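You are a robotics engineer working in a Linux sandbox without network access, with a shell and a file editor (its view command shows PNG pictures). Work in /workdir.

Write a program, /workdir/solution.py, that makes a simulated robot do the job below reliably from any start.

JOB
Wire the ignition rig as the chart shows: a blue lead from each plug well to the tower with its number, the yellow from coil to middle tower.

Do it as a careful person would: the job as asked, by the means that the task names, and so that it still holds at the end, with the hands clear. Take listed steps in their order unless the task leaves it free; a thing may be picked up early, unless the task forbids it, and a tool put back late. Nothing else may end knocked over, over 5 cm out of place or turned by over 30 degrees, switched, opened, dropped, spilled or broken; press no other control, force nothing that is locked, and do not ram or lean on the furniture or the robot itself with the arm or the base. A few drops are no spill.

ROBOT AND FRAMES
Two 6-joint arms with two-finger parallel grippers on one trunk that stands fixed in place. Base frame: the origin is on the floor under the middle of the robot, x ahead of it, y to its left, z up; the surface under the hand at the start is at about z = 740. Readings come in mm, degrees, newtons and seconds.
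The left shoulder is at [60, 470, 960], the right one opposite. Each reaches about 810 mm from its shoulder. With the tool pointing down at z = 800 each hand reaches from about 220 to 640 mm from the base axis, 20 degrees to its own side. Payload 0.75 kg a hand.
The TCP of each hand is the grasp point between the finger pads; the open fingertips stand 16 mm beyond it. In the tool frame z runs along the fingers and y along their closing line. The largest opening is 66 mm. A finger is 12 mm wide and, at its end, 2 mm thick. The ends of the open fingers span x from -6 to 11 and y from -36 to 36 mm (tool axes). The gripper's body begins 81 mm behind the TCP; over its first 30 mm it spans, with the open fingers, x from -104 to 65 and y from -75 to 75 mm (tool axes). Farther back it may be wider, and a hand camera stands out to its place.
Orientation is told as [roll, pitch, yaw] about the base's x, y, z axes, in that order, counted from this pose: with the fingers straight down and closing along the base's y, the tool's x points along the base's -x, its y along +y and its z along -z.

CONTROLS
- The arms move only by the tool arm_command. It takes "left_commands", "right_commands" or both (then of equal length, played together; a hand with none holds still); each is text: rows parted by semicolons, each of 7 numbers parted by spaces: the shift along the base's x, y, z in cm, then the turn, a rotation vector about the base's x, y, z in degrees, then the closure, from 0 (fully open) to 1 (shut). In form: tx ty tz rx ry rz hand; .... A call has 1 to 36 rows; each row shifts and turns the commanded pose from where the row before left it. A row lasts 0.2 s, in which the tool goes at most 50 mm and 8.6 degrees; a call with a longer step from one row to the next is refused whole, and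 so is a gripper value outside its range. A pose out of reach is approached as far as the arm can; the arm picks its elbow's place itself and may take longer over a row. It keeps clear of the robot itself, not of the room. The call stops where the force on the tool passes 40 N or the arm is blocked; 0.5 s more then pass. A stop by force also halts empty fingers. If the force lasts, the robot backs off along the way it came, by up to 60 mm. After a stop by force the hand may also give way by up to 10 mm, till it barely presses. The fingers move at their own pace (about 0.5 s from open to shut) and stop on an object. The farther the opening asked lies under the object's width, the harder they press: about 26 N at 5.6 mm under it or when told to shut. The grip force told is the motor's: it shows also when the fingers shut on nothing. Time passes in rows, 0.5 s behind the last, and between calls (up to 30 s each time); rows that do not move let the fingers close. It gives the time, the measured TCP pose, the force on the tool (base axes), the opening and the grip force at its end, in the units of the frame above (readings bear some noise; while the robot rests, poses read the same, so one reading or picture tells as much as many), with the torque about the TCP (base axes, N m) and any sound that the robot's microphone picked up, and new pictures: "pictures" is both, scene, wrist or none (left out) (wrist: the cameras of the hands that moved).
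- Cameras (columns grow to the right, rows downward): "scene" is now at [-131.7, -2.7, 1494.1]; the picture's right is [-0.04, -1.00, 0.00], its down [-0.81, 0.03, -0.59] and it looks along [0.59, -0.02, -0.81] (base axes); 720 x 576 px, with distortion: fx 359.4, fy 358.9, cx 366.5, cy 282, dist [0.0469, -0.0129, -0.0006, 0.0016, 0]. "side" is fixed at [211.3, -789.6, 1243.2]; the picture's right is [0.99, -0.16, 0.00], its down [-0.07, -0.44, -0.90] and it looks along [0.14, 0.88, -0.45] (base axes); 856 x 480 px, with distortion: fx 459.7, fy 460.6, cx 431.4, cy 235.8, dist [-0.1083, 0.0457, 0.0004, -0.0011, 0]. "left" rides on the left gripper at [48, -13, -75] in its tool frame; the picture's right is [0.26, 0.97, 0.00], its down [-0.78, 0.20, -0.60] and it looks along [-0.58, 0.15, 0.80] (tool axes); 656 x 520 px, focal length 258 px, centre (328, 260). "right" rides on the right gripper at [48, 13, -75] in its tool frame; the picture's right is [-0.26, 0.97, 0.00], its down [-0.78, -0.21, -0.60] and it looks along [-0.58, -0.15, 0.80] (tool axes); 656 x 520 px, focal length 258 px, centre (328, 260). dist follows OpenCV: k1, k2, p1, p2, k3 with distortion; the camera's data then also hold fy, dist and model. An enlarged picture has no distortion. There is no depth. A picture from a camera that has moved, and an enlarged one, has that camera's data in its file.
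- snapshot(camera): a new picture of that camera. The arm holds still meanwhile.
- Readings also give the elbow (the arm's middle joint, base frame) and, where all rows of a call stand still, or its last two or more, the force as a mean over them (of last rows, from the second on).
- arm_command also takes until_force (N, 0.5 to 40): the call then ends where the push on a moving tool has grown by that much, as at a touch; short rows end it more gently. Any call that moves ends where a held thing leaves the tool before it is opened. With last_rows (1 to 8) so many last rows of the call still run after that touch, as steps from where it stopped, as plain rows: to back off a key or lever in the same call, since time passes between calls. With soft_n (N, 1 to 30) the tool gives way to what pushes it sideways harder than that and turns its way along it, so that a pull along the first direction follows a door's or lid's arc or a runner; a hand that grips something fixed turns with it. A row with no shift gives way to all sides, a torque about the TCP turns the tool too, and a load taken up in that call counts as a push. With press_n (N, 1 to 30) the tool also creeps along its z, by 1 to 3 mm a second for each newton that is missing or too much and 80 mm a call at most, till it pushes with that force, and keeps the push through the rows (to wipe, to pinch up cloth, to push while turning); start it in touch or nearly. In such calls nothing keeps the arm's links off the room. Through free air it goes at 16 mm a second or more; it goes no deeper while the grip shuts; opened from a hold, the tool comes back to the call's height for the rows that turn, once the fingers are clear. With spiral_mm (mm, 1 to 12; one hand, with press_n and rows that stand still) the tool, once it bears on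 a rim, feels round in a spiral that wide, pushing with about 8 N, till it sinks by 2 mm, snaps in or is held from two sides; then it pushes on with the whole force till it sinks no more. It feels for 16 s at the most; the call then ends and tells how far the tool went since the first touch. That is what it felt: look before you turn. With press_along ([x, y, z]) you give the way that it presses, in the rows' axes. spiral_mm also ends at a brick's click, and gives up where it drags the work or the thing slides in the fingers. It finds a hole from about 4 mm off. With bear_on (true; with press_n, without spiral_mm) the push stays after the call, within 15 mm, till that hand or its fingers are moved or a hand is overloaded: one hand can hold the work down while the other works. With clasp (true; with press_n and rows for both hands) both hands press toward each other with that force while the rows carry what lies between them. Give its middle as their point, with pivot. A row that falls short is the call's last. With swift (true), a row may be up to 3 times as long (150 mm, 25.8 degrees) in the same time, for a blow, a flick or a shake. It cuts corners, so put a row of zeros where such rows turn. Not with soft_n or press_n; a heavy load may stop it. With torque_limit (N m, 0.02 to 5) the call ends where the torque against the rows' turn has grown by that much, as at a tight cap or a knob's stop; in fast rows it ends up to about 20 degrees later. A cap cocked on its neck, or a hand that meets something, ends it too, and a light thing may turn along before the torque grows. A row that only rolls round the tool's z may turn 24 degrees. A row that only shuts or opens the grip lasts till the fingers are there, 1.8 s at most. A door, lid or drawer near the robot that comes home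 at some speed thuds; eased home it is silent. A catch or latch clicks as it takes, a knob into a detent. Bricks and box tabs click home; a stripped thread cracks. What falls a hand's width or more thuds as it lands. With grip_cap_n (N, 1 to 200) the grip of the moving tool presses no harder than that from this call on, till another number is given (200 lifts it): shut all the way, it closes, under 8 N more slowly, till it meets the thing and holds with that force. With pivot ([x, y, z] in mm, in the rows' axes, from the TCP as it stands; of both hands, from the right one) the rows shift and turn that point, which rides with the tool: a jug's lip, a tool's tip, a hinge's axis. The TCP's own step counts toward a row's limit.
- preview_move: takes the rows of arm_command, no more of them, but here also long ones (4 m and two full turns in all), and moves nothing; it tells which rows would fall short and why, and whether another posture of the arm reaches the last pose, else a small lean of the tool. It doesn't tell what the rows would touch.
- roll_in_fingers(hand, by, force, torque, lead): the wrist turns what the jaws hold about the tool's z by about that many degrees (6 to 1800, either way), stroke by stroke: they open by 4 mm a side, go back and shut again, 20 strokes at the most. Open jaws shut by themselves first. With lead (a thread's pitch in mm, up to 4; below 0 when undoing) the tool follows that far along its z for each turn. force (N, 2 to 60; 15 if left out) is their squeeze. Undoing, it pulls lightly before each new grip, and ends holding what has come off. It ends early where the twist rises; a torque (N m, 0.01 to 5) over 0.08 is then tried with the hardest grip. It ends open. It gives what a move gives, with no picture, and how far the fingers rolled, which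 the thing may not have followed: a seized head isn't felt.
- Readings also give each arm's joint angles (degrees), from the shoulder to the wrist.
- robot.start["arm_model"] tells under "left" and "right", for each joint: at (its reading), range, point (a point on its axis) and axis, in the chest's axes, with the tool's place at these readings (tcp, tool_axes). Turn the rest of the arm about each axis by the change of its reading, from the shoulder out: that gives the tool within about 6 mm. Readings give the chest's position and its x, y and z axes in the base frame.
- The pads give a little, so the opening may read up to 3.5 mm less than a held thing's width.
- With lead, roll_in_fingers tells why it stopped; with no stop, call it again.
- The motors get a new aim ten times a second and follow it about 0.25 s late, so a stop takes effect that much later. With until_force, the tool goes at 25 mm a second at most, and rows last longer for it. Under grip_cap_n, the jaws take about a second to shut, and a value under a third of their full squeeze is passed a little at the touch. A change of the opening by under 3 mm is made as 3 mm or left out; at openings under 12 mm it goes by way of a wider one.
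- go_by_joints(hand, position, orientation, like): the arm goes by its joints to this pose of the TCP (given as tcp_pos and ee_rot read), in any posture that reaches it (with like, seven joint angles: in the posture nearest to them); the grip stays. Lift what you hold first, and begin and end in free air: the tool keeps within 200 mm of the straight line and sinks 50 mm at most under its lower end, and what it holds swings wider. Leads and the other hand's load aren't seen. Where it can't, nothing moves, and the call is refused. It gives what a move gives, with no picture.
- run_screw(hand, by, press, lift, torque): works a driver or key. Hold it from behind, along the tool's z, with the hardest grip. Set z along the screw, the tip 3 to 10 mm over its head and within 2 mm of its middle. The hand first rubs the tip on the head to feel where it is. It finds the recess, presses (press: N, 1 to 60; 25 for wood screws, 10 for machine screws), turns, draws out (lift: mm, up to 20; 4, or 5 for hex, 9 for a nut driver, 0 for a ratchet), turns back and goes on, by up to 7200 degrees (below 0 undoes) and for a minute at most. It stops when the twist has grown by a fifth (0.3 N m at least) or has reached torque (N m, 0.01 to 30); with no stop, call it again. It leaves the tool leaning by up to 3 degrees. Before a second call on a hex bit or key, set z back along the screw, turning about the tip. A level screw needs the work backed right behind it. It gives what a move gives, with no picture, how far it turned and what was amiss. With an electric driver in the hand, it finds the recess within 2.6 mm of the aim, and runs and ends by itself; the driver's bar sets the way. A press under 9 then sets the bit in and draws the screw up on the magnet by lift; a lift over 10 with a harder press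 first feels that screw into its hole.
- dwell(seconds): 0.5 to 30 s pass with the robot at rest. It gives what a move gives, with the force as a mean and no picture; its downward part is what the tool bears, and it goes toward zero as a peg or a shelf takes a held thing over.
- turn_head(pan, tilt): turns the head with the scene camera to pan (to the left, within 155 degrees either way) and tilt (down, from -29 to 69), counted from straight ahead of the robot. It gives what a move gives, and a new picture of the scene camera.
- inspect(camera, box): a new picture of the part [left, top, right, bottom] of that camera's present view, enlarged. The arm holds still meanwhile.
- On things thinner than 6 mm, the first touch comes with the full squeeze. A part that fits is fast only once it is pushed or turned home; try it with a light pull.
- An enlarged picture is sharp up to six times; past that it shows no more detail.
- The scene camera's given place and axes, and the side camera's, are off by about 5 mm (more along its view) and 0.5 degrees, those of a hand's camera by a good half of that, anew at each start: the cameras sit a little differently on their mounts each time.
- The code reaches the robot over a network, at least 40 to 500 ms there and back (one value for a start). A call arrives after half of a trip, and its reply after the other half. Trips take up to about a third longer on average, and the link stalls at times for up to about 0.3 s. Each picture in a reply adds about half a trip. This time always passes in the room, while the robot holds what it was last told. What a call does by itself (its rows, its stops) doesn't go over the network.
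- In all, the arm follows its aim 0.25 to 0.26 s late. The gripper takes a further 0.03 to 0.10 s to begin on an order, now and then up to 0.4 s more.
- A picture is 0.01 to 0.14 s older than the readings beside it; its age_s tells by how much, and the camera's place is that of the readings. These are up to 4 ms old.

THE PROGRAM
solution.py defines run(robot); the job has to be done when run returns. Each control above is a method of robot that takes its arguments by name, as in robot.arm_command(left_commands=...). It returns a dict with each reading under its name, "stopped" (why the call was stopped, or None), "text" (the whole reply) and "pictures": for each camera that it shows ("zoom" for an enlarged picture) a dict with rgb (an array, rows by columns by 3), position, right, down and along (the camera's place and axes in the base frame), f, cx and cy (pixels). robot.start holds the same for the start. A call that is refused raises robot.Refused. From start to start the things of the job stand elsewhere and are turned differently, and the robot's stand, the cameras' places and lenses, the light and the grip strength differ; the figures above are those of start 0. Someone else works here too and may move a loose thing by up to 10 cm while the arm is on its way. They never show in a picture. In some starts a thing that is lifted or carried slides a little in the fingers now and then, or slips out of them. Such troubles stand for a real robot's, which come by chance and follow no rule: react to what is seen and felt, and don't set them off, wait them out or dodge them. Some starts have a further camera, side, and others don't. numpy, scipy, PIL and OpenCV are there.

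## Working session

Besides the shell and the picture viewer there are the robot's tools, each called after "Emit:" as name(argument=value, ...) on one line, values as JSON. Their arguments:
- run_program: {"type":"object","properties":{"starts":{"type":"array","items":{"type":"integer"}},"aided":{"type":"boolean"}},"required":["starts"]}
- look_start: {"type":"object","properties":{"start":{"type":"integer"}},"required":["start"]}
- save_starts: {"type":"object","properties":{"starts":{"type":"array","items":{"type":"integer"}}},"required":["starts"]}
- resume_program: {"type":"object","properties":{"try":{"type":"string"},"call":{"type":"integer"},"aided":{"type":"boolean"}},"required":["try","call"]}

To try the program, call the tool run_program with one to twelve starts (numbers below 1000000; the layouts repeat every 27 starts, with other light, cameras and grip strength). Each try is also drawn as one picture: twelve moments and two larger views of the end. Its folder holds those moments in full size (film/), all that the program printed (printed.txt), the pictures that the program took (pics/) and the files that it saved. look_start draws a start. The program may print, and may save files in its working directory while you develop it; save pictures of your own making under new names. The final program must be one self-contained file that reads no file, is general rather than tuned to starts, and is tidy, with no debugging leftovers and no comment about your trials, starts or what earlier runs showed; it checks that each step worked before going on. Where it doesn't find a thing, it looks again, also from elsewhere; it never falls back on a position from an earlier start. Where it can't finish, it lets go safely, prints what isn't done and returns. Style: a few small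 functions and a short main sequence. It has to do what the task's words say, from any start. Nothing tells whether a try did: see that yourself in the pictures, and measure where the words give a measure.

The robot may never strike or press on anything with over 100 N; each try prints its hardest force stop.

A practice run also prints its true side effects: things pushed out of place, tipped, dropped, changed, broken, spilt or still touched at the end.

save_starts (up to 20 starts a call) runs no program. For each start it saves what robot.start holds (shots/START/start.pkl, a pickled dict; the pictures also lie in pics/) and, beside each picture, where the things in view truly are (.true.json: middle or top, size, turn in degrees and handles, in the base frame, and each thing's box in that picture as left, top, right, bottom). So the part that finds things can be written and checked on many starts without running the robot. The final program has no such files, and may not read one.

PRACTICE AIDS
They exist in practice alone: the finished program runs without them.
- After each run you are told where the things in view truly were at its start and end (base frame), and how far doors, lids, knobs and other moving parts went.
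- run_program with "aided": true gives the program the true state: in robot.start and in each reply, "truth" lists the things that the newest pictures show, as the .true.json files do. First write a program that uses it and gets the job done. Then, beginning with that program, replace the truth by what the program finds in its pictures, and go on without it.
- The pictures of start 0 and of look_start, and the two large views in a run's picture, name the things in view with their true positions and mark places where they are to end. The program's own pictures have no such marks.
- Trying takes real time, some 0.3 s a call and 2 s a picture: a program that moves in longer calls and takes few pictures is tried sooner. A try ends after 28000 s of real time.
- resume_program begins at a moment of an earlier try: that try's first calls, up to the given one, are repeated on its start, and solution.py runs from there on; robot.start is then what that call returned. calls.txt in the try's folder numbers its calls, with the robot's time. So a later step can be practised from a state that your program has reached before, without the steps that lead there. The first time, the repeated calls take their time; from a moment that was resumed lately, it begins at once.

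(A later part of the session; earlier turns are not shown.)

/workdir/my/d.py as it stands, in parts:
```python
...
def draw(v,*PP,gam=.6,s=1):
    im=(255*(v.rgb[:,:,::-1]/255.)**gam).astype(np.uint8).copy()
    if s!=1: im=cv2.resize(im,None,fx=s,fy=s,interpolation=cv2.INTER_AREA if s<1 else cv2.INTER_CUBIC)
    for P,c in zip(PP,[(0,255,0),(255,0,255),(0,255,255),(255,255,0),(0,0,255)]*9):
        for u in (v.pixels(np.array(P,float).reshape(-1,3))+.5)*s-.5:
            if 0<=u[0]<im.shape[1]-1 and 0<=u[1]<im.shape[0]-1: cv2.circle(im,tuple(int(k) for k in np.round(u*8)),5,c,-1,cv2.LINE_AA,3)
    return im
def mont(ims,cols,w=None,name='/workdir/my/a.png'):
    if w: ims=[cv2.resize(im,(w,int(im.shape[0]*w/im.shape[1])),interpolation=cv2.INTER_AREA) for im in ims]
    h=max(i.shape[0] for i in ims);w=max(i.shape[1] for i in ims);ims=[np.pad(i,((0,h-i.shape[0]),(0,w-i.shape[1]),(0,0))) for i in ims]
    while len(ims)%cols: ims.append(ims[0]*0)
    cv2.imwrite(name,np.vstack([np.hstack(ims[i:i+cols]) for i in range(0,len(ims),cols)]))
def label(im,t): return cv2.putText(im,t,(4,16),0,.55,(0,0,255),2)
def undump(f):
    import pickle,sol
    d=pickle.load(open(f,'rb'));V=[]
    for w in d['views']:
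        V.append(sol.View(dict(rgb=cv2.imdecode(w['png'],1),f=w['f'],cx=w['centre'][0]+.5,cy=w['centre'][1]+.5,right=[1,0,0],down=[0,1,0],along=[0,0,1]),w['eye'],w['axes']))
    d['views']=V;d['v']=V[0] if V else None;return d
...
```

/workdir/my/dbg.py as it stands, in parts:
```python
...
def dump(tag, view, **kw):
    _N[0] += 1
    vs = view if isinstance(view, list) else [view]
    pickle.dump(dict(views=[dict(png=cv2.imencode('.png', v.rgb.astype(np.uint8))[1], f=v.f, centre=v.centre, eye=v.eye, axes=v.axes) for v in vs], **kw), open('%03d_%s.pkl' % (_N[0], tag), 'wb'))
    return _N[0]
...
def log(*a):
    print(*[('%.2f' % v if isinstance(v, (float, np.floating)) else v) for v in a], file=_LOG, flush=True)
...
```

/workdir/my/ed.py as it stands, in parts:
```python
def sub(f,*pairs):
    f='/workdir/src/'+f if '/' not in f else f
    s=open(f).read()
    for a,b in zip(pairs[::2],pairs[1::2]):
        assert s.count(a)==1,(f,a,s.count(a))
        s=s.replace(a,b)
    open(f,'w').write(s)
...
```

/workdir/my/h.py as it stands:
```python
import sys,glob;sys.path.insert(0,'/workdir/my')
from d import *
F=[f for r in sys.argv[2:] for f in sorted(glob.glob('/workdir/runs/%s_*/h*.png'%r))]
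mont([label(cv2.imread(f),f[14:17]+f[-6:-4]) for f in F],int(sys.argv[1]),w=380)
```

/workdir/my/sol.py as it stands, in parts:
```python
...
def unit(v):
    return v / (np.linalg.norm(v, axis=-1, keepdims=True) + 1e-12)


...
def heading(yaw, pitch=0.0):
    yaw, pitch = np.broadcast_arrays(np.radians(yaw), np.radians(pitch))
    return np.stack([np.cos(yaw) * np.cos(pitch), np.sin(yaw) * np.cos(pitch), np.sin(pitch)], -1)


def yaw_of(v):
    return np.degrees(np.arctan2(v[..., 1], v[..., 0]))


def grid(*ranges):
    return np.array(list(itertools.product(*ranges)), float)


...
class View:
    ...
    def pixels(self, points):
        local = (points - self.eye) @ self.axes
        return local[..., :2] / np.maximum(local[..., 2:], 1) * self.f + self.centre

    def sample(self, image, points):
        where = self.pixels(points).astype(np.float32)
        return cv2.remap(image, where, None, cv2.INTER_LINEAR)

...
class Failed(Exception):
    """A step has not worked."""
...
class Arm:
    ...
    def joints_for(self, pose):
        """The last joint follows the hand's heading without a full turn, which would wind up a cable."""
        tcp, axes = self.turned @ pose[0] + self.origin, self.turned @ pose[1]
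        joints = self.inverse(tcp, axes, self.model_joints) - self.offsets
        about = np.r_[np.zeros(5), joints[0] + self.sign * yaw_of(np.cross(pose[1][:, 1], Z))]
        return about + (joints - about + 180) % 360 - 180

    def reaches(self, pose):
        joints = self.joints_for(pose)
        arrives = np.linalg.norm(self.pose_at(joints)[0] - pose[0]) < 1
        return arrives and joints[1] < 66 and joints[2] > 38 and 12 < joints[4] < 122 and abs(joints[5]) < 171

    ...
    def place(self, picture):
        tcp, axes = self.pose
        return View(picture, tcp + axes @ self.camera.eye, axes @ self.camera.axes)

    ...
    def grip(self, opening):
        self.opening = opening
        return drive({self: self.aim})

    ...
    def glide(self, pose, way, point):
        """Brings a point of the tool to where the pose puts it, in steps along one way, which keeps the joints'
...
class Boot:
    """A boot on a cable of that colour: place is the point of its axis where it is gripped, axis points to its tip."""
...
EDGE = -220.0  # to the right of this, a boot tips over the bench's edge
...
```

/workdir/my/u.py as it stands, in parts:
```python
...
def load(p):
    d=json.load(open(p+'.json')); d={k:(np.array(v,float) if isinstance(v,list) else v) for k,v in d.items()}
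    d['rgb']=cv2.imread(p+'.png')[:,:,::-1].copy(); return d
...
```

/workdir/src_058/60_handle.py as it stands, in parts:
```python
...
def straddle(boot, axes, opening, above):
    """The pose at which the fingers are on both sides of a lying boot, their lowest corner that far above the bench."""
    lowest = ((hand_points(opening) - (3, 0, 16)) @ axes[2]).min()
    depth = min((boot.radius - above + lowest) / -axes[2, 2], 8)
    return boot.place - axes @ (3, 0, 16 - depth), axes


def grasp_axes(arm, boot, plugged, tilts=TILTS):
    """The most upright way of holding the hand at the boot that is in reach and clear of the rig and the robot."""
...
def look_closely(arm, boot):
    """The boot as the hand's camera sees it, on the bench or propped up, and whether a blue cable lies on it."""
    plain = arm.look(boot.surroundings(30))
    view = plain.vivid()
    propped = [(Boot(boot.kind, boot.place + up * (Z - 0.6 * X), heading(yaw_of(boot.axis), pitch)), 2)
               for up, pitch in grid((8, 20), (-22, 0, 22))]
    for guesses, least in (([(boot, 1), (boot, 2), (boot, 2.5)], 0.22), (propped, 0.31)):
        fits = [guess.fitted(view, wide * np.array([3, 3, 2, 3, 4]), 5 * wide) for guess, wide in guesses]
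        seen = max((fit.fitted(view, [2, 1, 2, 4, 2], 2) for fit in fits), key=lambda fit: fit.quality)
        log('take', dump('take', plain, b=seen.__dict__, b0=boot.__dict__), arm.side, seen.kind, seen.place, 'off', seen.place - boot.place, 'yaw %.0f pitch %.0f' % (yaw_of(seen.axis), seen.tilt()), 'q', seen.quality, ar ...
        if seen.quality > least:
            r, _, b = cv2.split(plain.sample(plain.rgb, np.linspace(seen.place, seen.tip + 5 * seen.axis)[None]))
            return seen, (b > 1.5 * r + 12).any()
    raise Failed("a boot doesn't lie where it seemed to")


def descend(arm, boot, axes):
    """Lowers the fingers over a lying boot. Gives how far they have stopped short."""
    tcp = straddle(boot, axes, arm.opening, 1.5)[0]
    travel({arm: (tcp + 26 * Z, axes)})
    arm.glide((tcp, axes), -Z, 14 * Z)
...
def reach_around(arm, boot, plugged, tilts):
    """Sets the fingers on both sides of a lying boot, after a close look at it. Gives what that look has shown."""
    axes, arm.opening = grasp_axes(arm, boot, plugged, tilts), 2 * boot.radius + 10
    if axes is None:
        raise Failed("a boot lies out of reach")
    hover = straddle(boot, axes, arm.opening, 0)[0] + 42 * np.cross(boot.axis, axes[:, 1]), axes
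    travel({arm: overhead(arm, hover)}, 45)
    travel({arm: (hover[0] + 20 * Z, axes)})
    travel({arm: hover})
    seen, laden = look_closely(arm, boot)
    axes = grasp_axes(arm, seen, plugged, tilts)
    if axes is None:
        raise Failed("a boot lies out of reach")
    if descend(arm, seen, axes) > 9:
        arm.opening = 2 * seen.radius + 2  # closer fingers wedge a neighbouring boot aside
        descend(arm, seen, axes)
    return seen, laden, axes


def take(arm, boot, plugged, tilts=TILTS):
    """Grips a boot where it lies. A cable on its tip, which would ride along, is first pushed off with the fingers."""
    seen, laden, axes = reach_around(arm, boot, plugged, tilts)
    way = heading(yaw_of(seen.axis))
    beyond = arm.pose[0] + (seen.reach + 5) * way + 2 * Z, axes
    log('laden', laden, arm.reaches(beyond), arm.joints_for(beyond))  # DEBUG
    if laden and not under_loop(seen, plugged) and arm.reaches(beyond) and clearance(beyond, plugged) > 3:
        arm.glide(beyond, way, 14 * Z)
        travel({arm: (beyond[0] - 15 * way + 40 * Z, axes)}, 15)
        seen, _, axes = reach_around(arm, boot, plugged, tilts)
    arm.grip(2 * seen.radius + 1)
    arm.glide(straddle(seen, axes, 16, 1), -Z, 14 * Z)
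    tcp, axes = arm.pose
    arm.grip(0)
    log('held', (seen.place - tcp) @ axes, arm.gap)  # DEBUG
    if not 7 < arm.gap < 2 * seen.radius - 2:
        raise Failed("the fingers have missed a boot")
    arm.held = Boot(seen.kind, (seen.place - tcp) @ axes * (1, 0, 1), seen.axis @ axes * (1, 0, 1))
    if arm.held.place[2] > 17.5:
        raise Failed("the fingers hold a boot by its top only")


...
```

Emit:
resume_program(try="059_start8118", call=257, aided=true)

```text
start 8118: the program ran to its end; ended at 418 s after 23 calls; force stops 0; side effects: ign lead4 b is still touched; picture: runs/065_start8118/film.png
truly, at the start (base frame, mm): ignition lead middle [248.0, 34.0, 745.0]; plug boot middle [245.0, 289.0, 749.0], turned -176.0 degrees; tower boot middle [251.0, -216.0, 748.0], turned 0.0 degrees; ignition lead middle [281.0, -49.0, 745.0]; plug boot middle [284.0, 206.0, 749.0], turned -177.0 degrees; tower boot middle [278.0, -299.0, 748.0], turned -1.0 degrees; ignition lead middle [332.0, 31.0, 745.0]; plug boot middle [323.0, 286.0, 749.0], turned -174.0 degrees; tower boot middle [341.0, -218.0, 748.0], turned 1.0 degrees; ignition lead middle [438.0, -35.0, 745.0]; plug boot middle [464.0, 219.0, 749.0], turned 176.0 degrees; tower boot middle [413.0, -283.0, 748.0], turned -5.0 degrees; coil lead middle [430.0, -18.0, 748.0]; tower boot middle [419.0, 151.0, 748.0], turned 3.0 degrees; tower boot middle [445.0, -187.0, 749.0], turned -159.0 degrees; flange nut middle [385.0, 380.0, 746.0], turned -90.0 degrees
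truly, at the end (base frame, mm): ignition lead middle [248.0, 33.0, 745.0]; plug boot middle [245.0, 289.0, 750.0], turned -179.0 degrees; tower boot middle [250.0, -216.0, 749.0], turned 0.0 degrees; ignition lead middle [280.0, -69.0, 745.0]; plug boot middle [283.0, 187.0, 750.0], turned 179.0 degrees; tower boot middle [279.0, -318.0, 748.0], turned 1.0 degrees; ignition lead middle [352.0, -69.0, 773.0]; plug boot middle [486.0, 10.0, 802.0], turned 42.0 degrees; tower boot middle [480.0, -151.0, 792.0], turned -100.0 degrees; ignition lead middle [362.0, 28.0, 777.0]; plug boot middle [486.0, 150.0, 802.0], turned 90.0 degrees; tower boot middle [480.0, -99.0, 792.0], turned 92.0 degrees; coil lead middle [262.0, -129.0, 762.0]; tower boot middle [259.0, 39.0, 749.0], turned -176.0 degrees; tower boot middle [261.0, -297.0, 779.0], turned -7.0 degrees; flange nut middle [385.0, 430.0, 746.0], turned -90.0 degrees
True [-232.1 -167.    25.4]
1 [-228.7 -138.1   25.7] 17.5 [-0.2  1.8  3. ] [-240.8  -94.3   12.2] [-215.  -177.4   12.4] [-233.  -175.3   13.4]
True
2 [-232.3 -167.6   26. ] 17.5 [ 2.3  3.8 -3. ] [-216.  -196.4   11.4] [-235.  -176.3   12.4]
3 [-232.6 -166.5   54.7] 10.1 [ 0.2 -0.6 -4. ] [-217.  -196.4   11.4] [-235.  -175.3   42.4]
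```

```bash
cd /workdir && tail -16 runs/065_start8118/log.txt | cut -c1-150; python3 my/h.py 3 065
```

```text
   . 401.6 r [-234.9 -175.4  172.4] lag [-0.1  0.7 -0.6  0.5 -1.6  0.3] F [-2.2 -2.4  0.6] gap 27.60 
   . 403.1 r [-230.9 -166.5   80.4] lag [-0.4  1.1  0.2 -0.2 -0.2 -0.4] F [1.1 1.4 1.7] gap 27.60 
   . 404.1 r [-229.7 -166.2   60.5] lag [-0.3  1.   0.4 -0.1 -0.3  0.1] F [0.4 0.9 2.1] gap 27.60 
take 1 right gray [-232.1 -167.    14.5] off [-3.1 -0.   6. ] yaw -95 pitch -4 q 0.37 [-0.01, -0.34, -0.94]
   . 406.2 r [-230.2 -140.8   50.8] lag [ 0.2  1.1 -0.8  0.4  0.3 -0.4] F [-2.1 -2.7  1.1] gap 17.50 
   . 407.1 r [-230.5 -139.4   38.2] lag [ 0.1  1.1 -0.7  0.1  0.1 -0.4] F [-1.2 -2.3  1.9] gap 17.50 
   . 408.1 r [-230.2 -138.8   31.7] lag [ 0.1  0.9 -0.6 -0.1 -0.1 -0. ] F [-1.7 -2.8  2.7] gap 17.50 
   . 409.0 r [-229.5 -138.2   29.1] lag [-0.2  1.  -0.4 -0.1 -0.2  0. ] F [-2.  -1.2  1.7] gap 17.50 
   . 409.9 r [-228.7 -138.1   25.7] lag [-0.1  1.3 -0.1  0.2  0.5 -0.1] F [-0.2  1.8  3. ] gap 17.50 
   . 411.4 r [-230.2 -152.1   24.3] lag [-0.1 -1.1  0.2  0.2  0.4 -0.7] F [ 1.5  3.7 -2. ] gap 17.50 
   . 412.3 r [-231.2 -158.6   26.3] lag [-0.2 -0.9  0.3  0.2  0.2 -0.6] F [ 1.8  3.5 -2.4] gap 17.50 
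   . 413.2 r [-232.2 -162.9   26.3] lag [-0.3 -0.8  0.2  0.2  0.1 -0.6] F [ 2.   4.4 -3.9] gap 17.50 
   . 414.1 r [-232.3 -167.6   26. ] lag [-0.2 -0.6  0.1  0.2  0.1 -0.6] F [ 2.3  3.8 -3. ] gap 17.50 
   . 415.9 r [-230.9 -168.4   26. ] lag [ 0.2 -0.6  0.1  0.1  0.3 -0.2] F [2.1 3.5 0.8] gap 10.10 
   . 417.0 r [-232.6 -166.5   54.7] lag [-0.1 -1.  -0.5  0.2  0.4 -0.4] F [ 0.2 -0.6 -4. ] gap 10.10 
```

View /workdir/my/a.png

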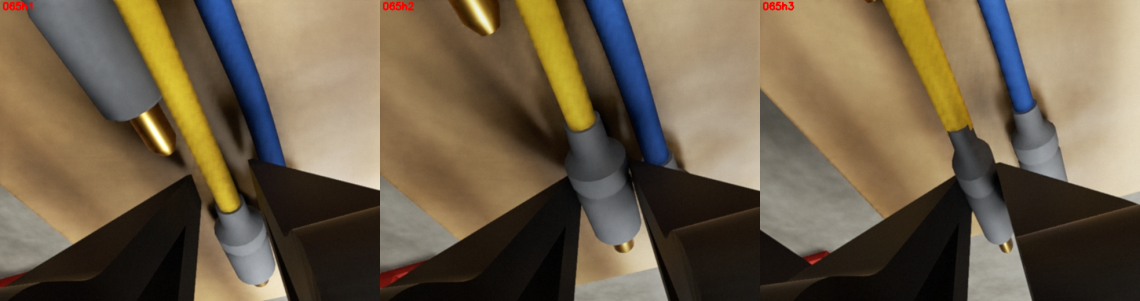

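```bash
cd /workdir && cat > my/t43.py <<'EOF'
import sys,glob,pickle;sys.path.insert(0,'/workdir/my')
from d import *;from sol import *
F=[f for f in sorted(glob.glob('runs/0[2-6]*/*_take.pkl')) if int(f[5:8])>=23]
out=[]
for f in F:
    try: d=undump(f)
    except Exception: continue
    b=d['b'];v=d['v']
    if b['quality']<.22 or v.rgb.min()<0: continue
    B=Boot(b['kind'],b['place'],b['axis'])
    r,_,bl=cv2.split(cv2.GaussianBlur(v.rgb,(0,0),1.5)+12);w=np.log(r/bl)
    frame=np.array([B.axis,unit(np.cross(Z,B.axis)),Z])
    own=np.median(v.sample(w,(B.place+grid(range(-8,12,4),(-3,0,3),[6])@frame)[None]));wood=np.percentile(w,75)
    s=[]
    for side in (-1,1):
        x=(v.sample(w,(B.place+grid((-4,0,4),side*(B.radius+np.array([6,8,10])),[4])@frame)[None])-own)/(wood-own)
        s.append(np.median(np.abs(x)))
    out.append((min(s),max(s),f,B.place))
out.sort(key=lambda o:o[0]);pickle.dump(out,open('/tmp/nb.pkl','wb'))
print(len(out),np.histogram([o[0] for o in out],[0,.1,.2,.3,.4,.5,.6,.8,9])[0])
o2=[o for o in out if o[3][1]>-215]
print(len(o2),np.histogram([o[0] for o in o2],[0,.1,.2,.3,.4,.5,.6,.8,9])[0])
mont([label(cv2.resize(draw(undump(o[2])['v']),(236,187),interpolation=cv2.INTER_AREA),'%s %.2f %.2f'%(o[2][5:-9].replace('_start',' '),o[0],o[1])) for o in o2[:40]],8)
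EOF
python3 my/t43.py
```

```text
1790 [ 21  33 115  33 101 252 729 505]
1646 [ 21   7  12  25  99 250 727 504]
```

View /workdir/my/a.png

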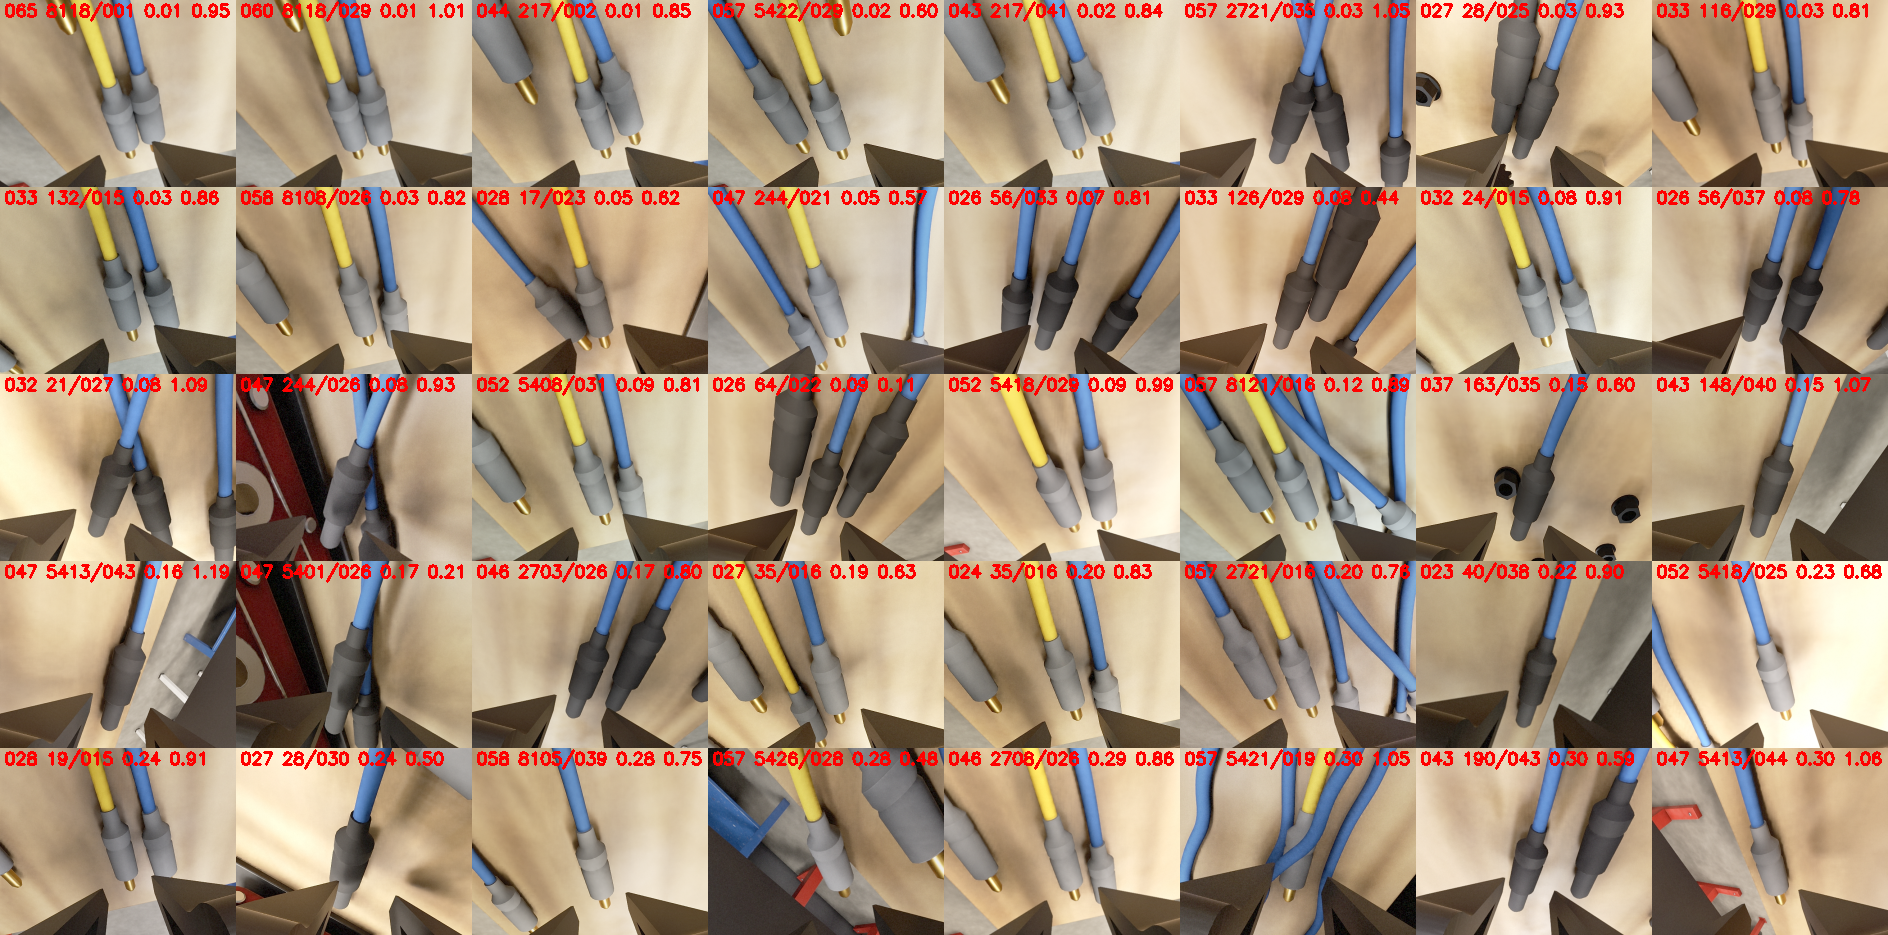

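```bash
cd /workdir && cat > /tmp/p.py <<'EOF'
import sys; sys.path.insert(0,'/workdir/my')
from ed import *
sub('60_handle.py',
'''    """The boot as the hand's camera sees it, on the bench or propped up, and whether a blue cable lies on it."""
''','''    """The boot as the hand's camera sees it, on the bench or propped up, and that view."""
''',
'''            r, _, b = cv2.split(plain.sample(plain.rgb, np.linspace(seen.place, seen.tip + 5 * seen.axis)[None]))
            return seen, (b > 1.5 * r + 12).any()
    raise Failed("a boot doesn't lie where it seemed to")


def descend(arm, boot, axes):
    """Lowers the fingers over a lying boot. Gives how far they have stopped short."""
    tcp = straddle(boot, axes, arm.opening, 1.5)[0]
''','''            return seen, plain
    raise Failed("a boot doesn't lie where it seemed to")


def laden(view, boot):
    """Whether a blue cable lies on the boot's tip."""
    r, _, b = cv2.split(view.sample(view.rgb, np.linspace(boot.place, boot.tip + 5 * boot.axis)[None]))
    return (b > 1.5 * r + 12).any()


def way_in(view, boot):
    """How far behind the boot's grip the fingers can come down without landing on a boot that lies alongside."""
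    r, _, b = cv2.split(cv2.GaussianBlur(view.rgb, (0, 0), 1.5) + 12)
    warmth, frame = np.log(r / b), np.array([boot.axis, unit(np.cross(Z, boot.axis)), Z])
    own = np.median(view.sample(warmth, boot.place + grid(range(-8, 12, 4), (-3, 0, 3), [6])[None] @ frame))
    beside = np.array([grid((-4, 0, 4), side * (boot.radius + np.array([5, 7, 9])), [4]) for side in (-1, 1)]) @ frame
    for behind in (0, 28, 38, 48) if boot.place[1] > EDGE + 15 else ():
        unlike = np.abs(view.sample(warmth, boot.place - behind * boot.axis + beside) - own)
        if np.median(unlike, 1).min() > 0.2 * (np.percentile(warmth, 75) - own):
            return behind
    return 0


def descend(arm, boot, axes, spare, behind=0):
    """Lowers the fingers, opened by spare more than its width, over a lying boot. Gives how far they stop short."""
    arm.opening = 2 * boot.radius + spare
    tcp = straddle(boot, axes, arm.opening, 1.5)[0] - behind * heading(yaw_of(boot.axis))
''',
'''    seen, laden = look_closely(arm, boot)
    axes = grasp_axes(arm, seen, plugged, tilts)
''','''    seen, view = look_closely(arm, boot)
    axes, behind = grasp_axes(arm, seen, plugged, tilts), way_in(view, seen)
    log('way in', behind) if behind else None  # DEBUG
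''',
'''    if descend(arm, seen, axes) > 9:
        arm.opening = 2 * seen.radius + 2  # closer fingers wedge a neighbouring boot aside
        descend(arm, seen, axes)
    return seen, laden, axes
''','''    if behind and descend(arm, seen, axes, 0, behind) < 4:
        arm.grip(2 * seen.radius + 5)
        arm.glide(straddle(seen, axes, arm.opening, 1.5), heading(yaw_of(seen.axis)), 14 * Z)
    elif descend(arm, seen, axes, 10) > 9:
        descend(arm, seen, axes, 2)
    return seen, view, axes
''',
'''    seen, laden, axes = reach_around(arm, boot, plugged, tilts)
''','''    seen, view, axes = reach_around(arm, boot, plugged, tilts)
''',
'''    log('laden', laden, arm.reaches(beyond), arm.joints_for(beyond))  # DEBUG
    if laden and not under_loop''','''    log('laden', laden(view, seen), arm.reaches(beyond), arm.joints_for(beyond))  # DEBUG
    if laden(view, seen) and not under_loop''')
EOF
python3 /tmp/p.py && my/final.sh && my/build.sh my/dbg.py && cat > my/t44.py <<'EOF'
import sys,glob,pickle;sys.path.insert(0,'/workdir/my')
from d import *;from sol import *
ims=[]
for o in pickle.load(open('/tmp/nb.pkl','rb')):
    d=undump(o[2]);b=d['b'];B=Boot(b['kind'],b['place'],b['axis']);w=way_in(d['v'],B)
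    if w:
        a=unit(np.cross(Z,B.axis));P=[B.place+(t-w)*B.axis+s*(B.radius+1)*a-5*Z for t in range(-5,6) for s in (-1,1)]
        ims.append(label(cv2.resize(draw(d['v'],P,P),(270,214),interpolation=cv2.INTER_AREA),'%s %d'%(o[2][5:-9].replace('_start',' '),w)))
        for p in d['v'].pixels(np.array(P))*270/656: cv2.circle(ims[-1],tuple(int(k) for k in p),1,(0,255,0),-1)
print(len(ims));mont(ims,7)
EOF
python3 my/t44.py
```

```text
lines 1485 max 120 trailing []
unused []
unused attrs set()
undefined set()
longest [(20, 'push_home'), (21, 'find_boots'), (21, 'outline'), (22, 'glide'), (27, 'wire_yellow')]
1204:                print(f"Setback: {trouble}.")
1485:    print("Not plugged: " + ", ".join(missing) if missing else "All five leads are plugged in.")
15
```

View /workdir/my/a.png

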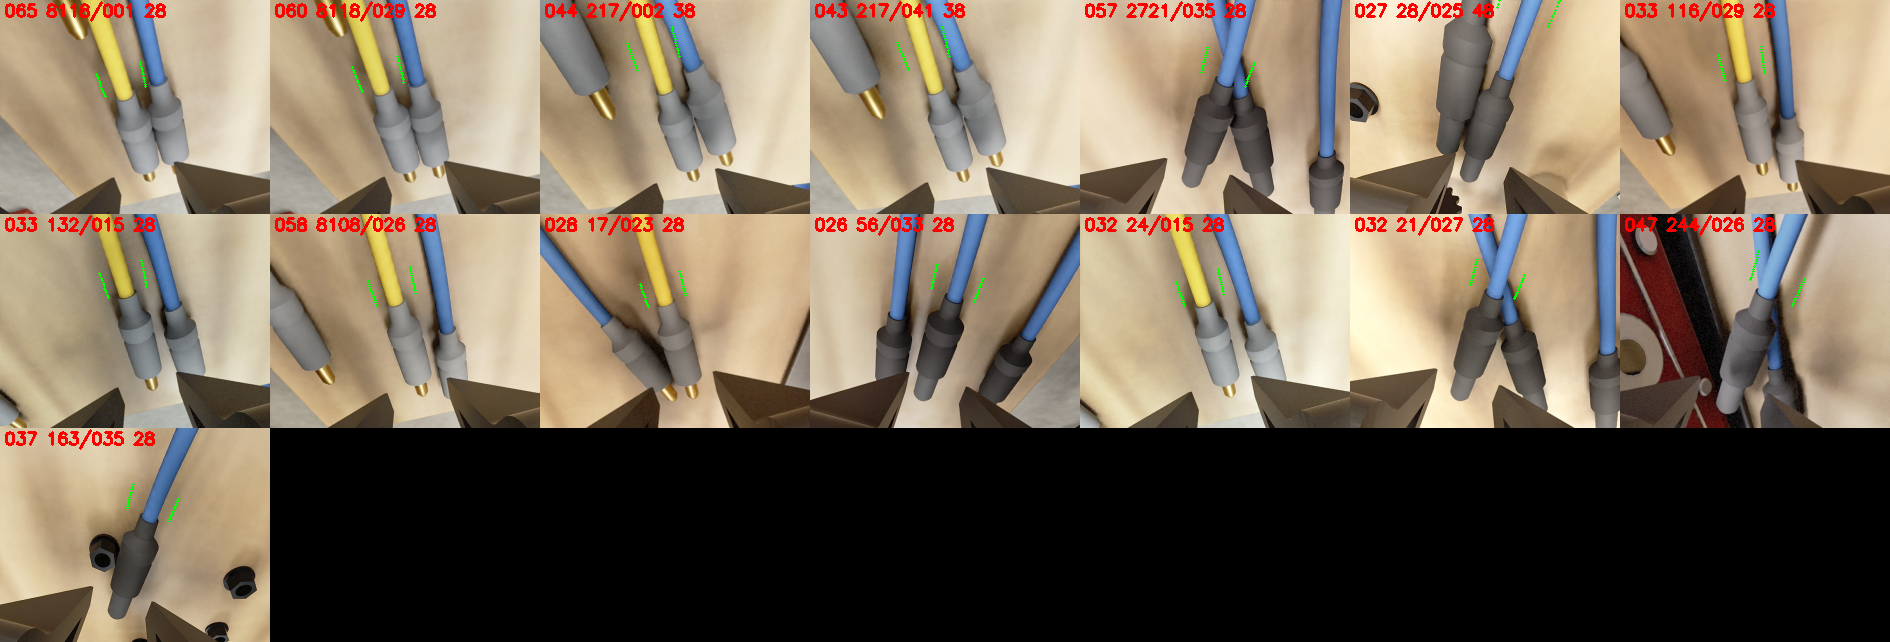

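```bash
cd /workdir && ls my | head -100 && cat my/exp.py && cat my/e40.py && cat my/final.sh && cat my/build.sh && cat my/l.sh && wc -l src/*
```

```text
a.png
b.png
ba.py
blocked.txt
build.sh
d.py
dbg.py
e1.py
e2.py
e3.py
e30.py
e31.py
e32.py
e33.py
e34.py
e35.py
e36.py
e37.py
e38.py
e4.py
e40.py
e41.py
e42.py
e43.py
e5.py
ed.py
exp.py
final.sh
final_059.py
h.py
l.sh
lib0.py
modes.py
mont.py
mount.py
off.py
pe.py
pk.py
sc.py
sol.py
t1.py
t10.py
t11.py
t12.py
t13.py
t14.py
t15.py
t16.py
t17.py
t18.py
t19.py
t2.py
t20.py
t21.py
t22.py
t23.py
t24.py
t25.py
t26.py
t27.py
t28.py
t3.py
t30.py
t31.py
t32.py
t33.py
t34.py
t35.py
t36.py
t37.py
t38.py
t39.pkl
t39.py
t4.py
t40.py
t41.py
t42.py
t43.py
t44.py
t5.py
t6.py
t7.py
t8.py
t9.py
u.py
# usage: python3 my/exp.py runs/X call file.py  -> solution.py with ST = arms' state at that call
import sys,pickle,base64,subprocess;sys.path.insert(0,'/workdir/my')
from d import recs
run,call,f=sys.argv[1:4]
t=float([l for l in open(run+'/calls.txt') if l.split()[0]==call][0].split()[1])
st=[r for r in recs(run) if r['reply']['clock']<=t+.06][-1]['st']
open('/tmp/st.py','w').write("\nimport base64\nST=pickle.loads(base64.b64decode(%r))\n"%base64.b64encode(pickle.dumps(st)))
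subprocess.run(['my/build.sh','my/dbg.py','/tmp/st.py',f])
def run(robot):
    J = revive_job(robot, ST)
    J.persist(J.wire_next, 20)
    J.survey('blue')
    print(len(J.plugged))
#!/bin/bash
cd /workdir
cat src/*.py | grep -v '# DEBUG$' | python3 -c "import sys; sys.stdout.write(sys.stdin.read().rstrip() + '\n')" > solution.py
python3 - <<'P'
import ast,re,builtins,collections
s=open('/workdir/solution.py').read();t=ast.parse(s)
print('lines',s.count('\n'),'max',max(map(len,s.splitlines())),'trailing',[i for i,l in enumerate(s.splitlines()) if l!=l.rstrip()])
words=collections.Counter(re.findall(r'\w+',s))
defs=[n.name for n in ast.walk(t) if isinstance(n,(ast.FunctionDef,ast.ClassDef))]+[n.id for a in t.body if isinstance(a,ast.Assign) for x in a.targets for n in ast.walk(x) if isinstance(n,ast.Name)]
loads={n.id for n in ast.walk(t) if isinstance(n,ast.Name) and isinstance(n.ctx,ast.Load)}|{n.attr for n in ast.walk(t) if isinstance(n,ast.Attribute) and isinstance(n.ctx,ast.Load)}
print('unused',[d for d in defs if d not in loads and d not in('run','__init__')])
print('unused attrs',{n.attr for n in ast.walk(t) if isinstance(n,ast.Attribute) and isinstance(n.ctx,ast.Store)}-loads)
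stores={n.id for n in ast.walk(t) if isinstance(n,ast.Name) and not isinstance(n.ctx,ast.Load)}|{n.arg for n in ast.walk(t) if isinstance(n,ast.arg)}|set(defs)|{(a.asname or a.name) for n in ast.walk(t) if isinstance(n,(ast.Import,ast.ImportFrom)) for a in n.names}|set(dir(builtins))|{'trouble'}
print('undefined',{n.id for n in ast.walk(t) if isinstance(n,ast.Name)}-stores)
for f in ast.walk(t):
    if isinstance(f,ast.FunctionDef):
        L={n.id for n in ast.walk(f) if isinstance(n,ast.Name) and isinstance(n.ctx,ast.Load)}
        S={n.id for n in ast.walk(f) if isinstance(n,ast.Name) and isinstance(n.ctx,ast.Store)}|{a.arg for a in f.args.args}
        if S-L-{'_'}: print(f.name,S-L-{'_'})
print('longest',sorted([(f.end_lineno-f.lineno+1,f.name) for f in ast.walk(t) if isinstance(f,ast.FunctionDef)])[-5:])
P
grep -n 'open(\|pickle\|truth\|DEBUG\|[^.]log(\|dump(\|print(' solution.py
#!/bin/bash
cd /workdir; cat src/*.py > my/sol.py; if [ -n "$1" ]; then cat my/sol.py "$@" > solution.py; else cp my/sol.py solution.py; fi
#!/bin/bash
for r in "$@"; do echo "== $r"; grep -v '^   \.\|^  pu\|^view\|^offsets\|^mount' $r/log.txt | sed 's/  */ /g'; done
  136 src/10_head.py
  121 src/20_view.py
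  310 src/30_arm.py
   61 src/40_boot.py
  227 src/50_survey.py
  338 src/60_handle.py
  324 src/70_job.py
 1517 total
```

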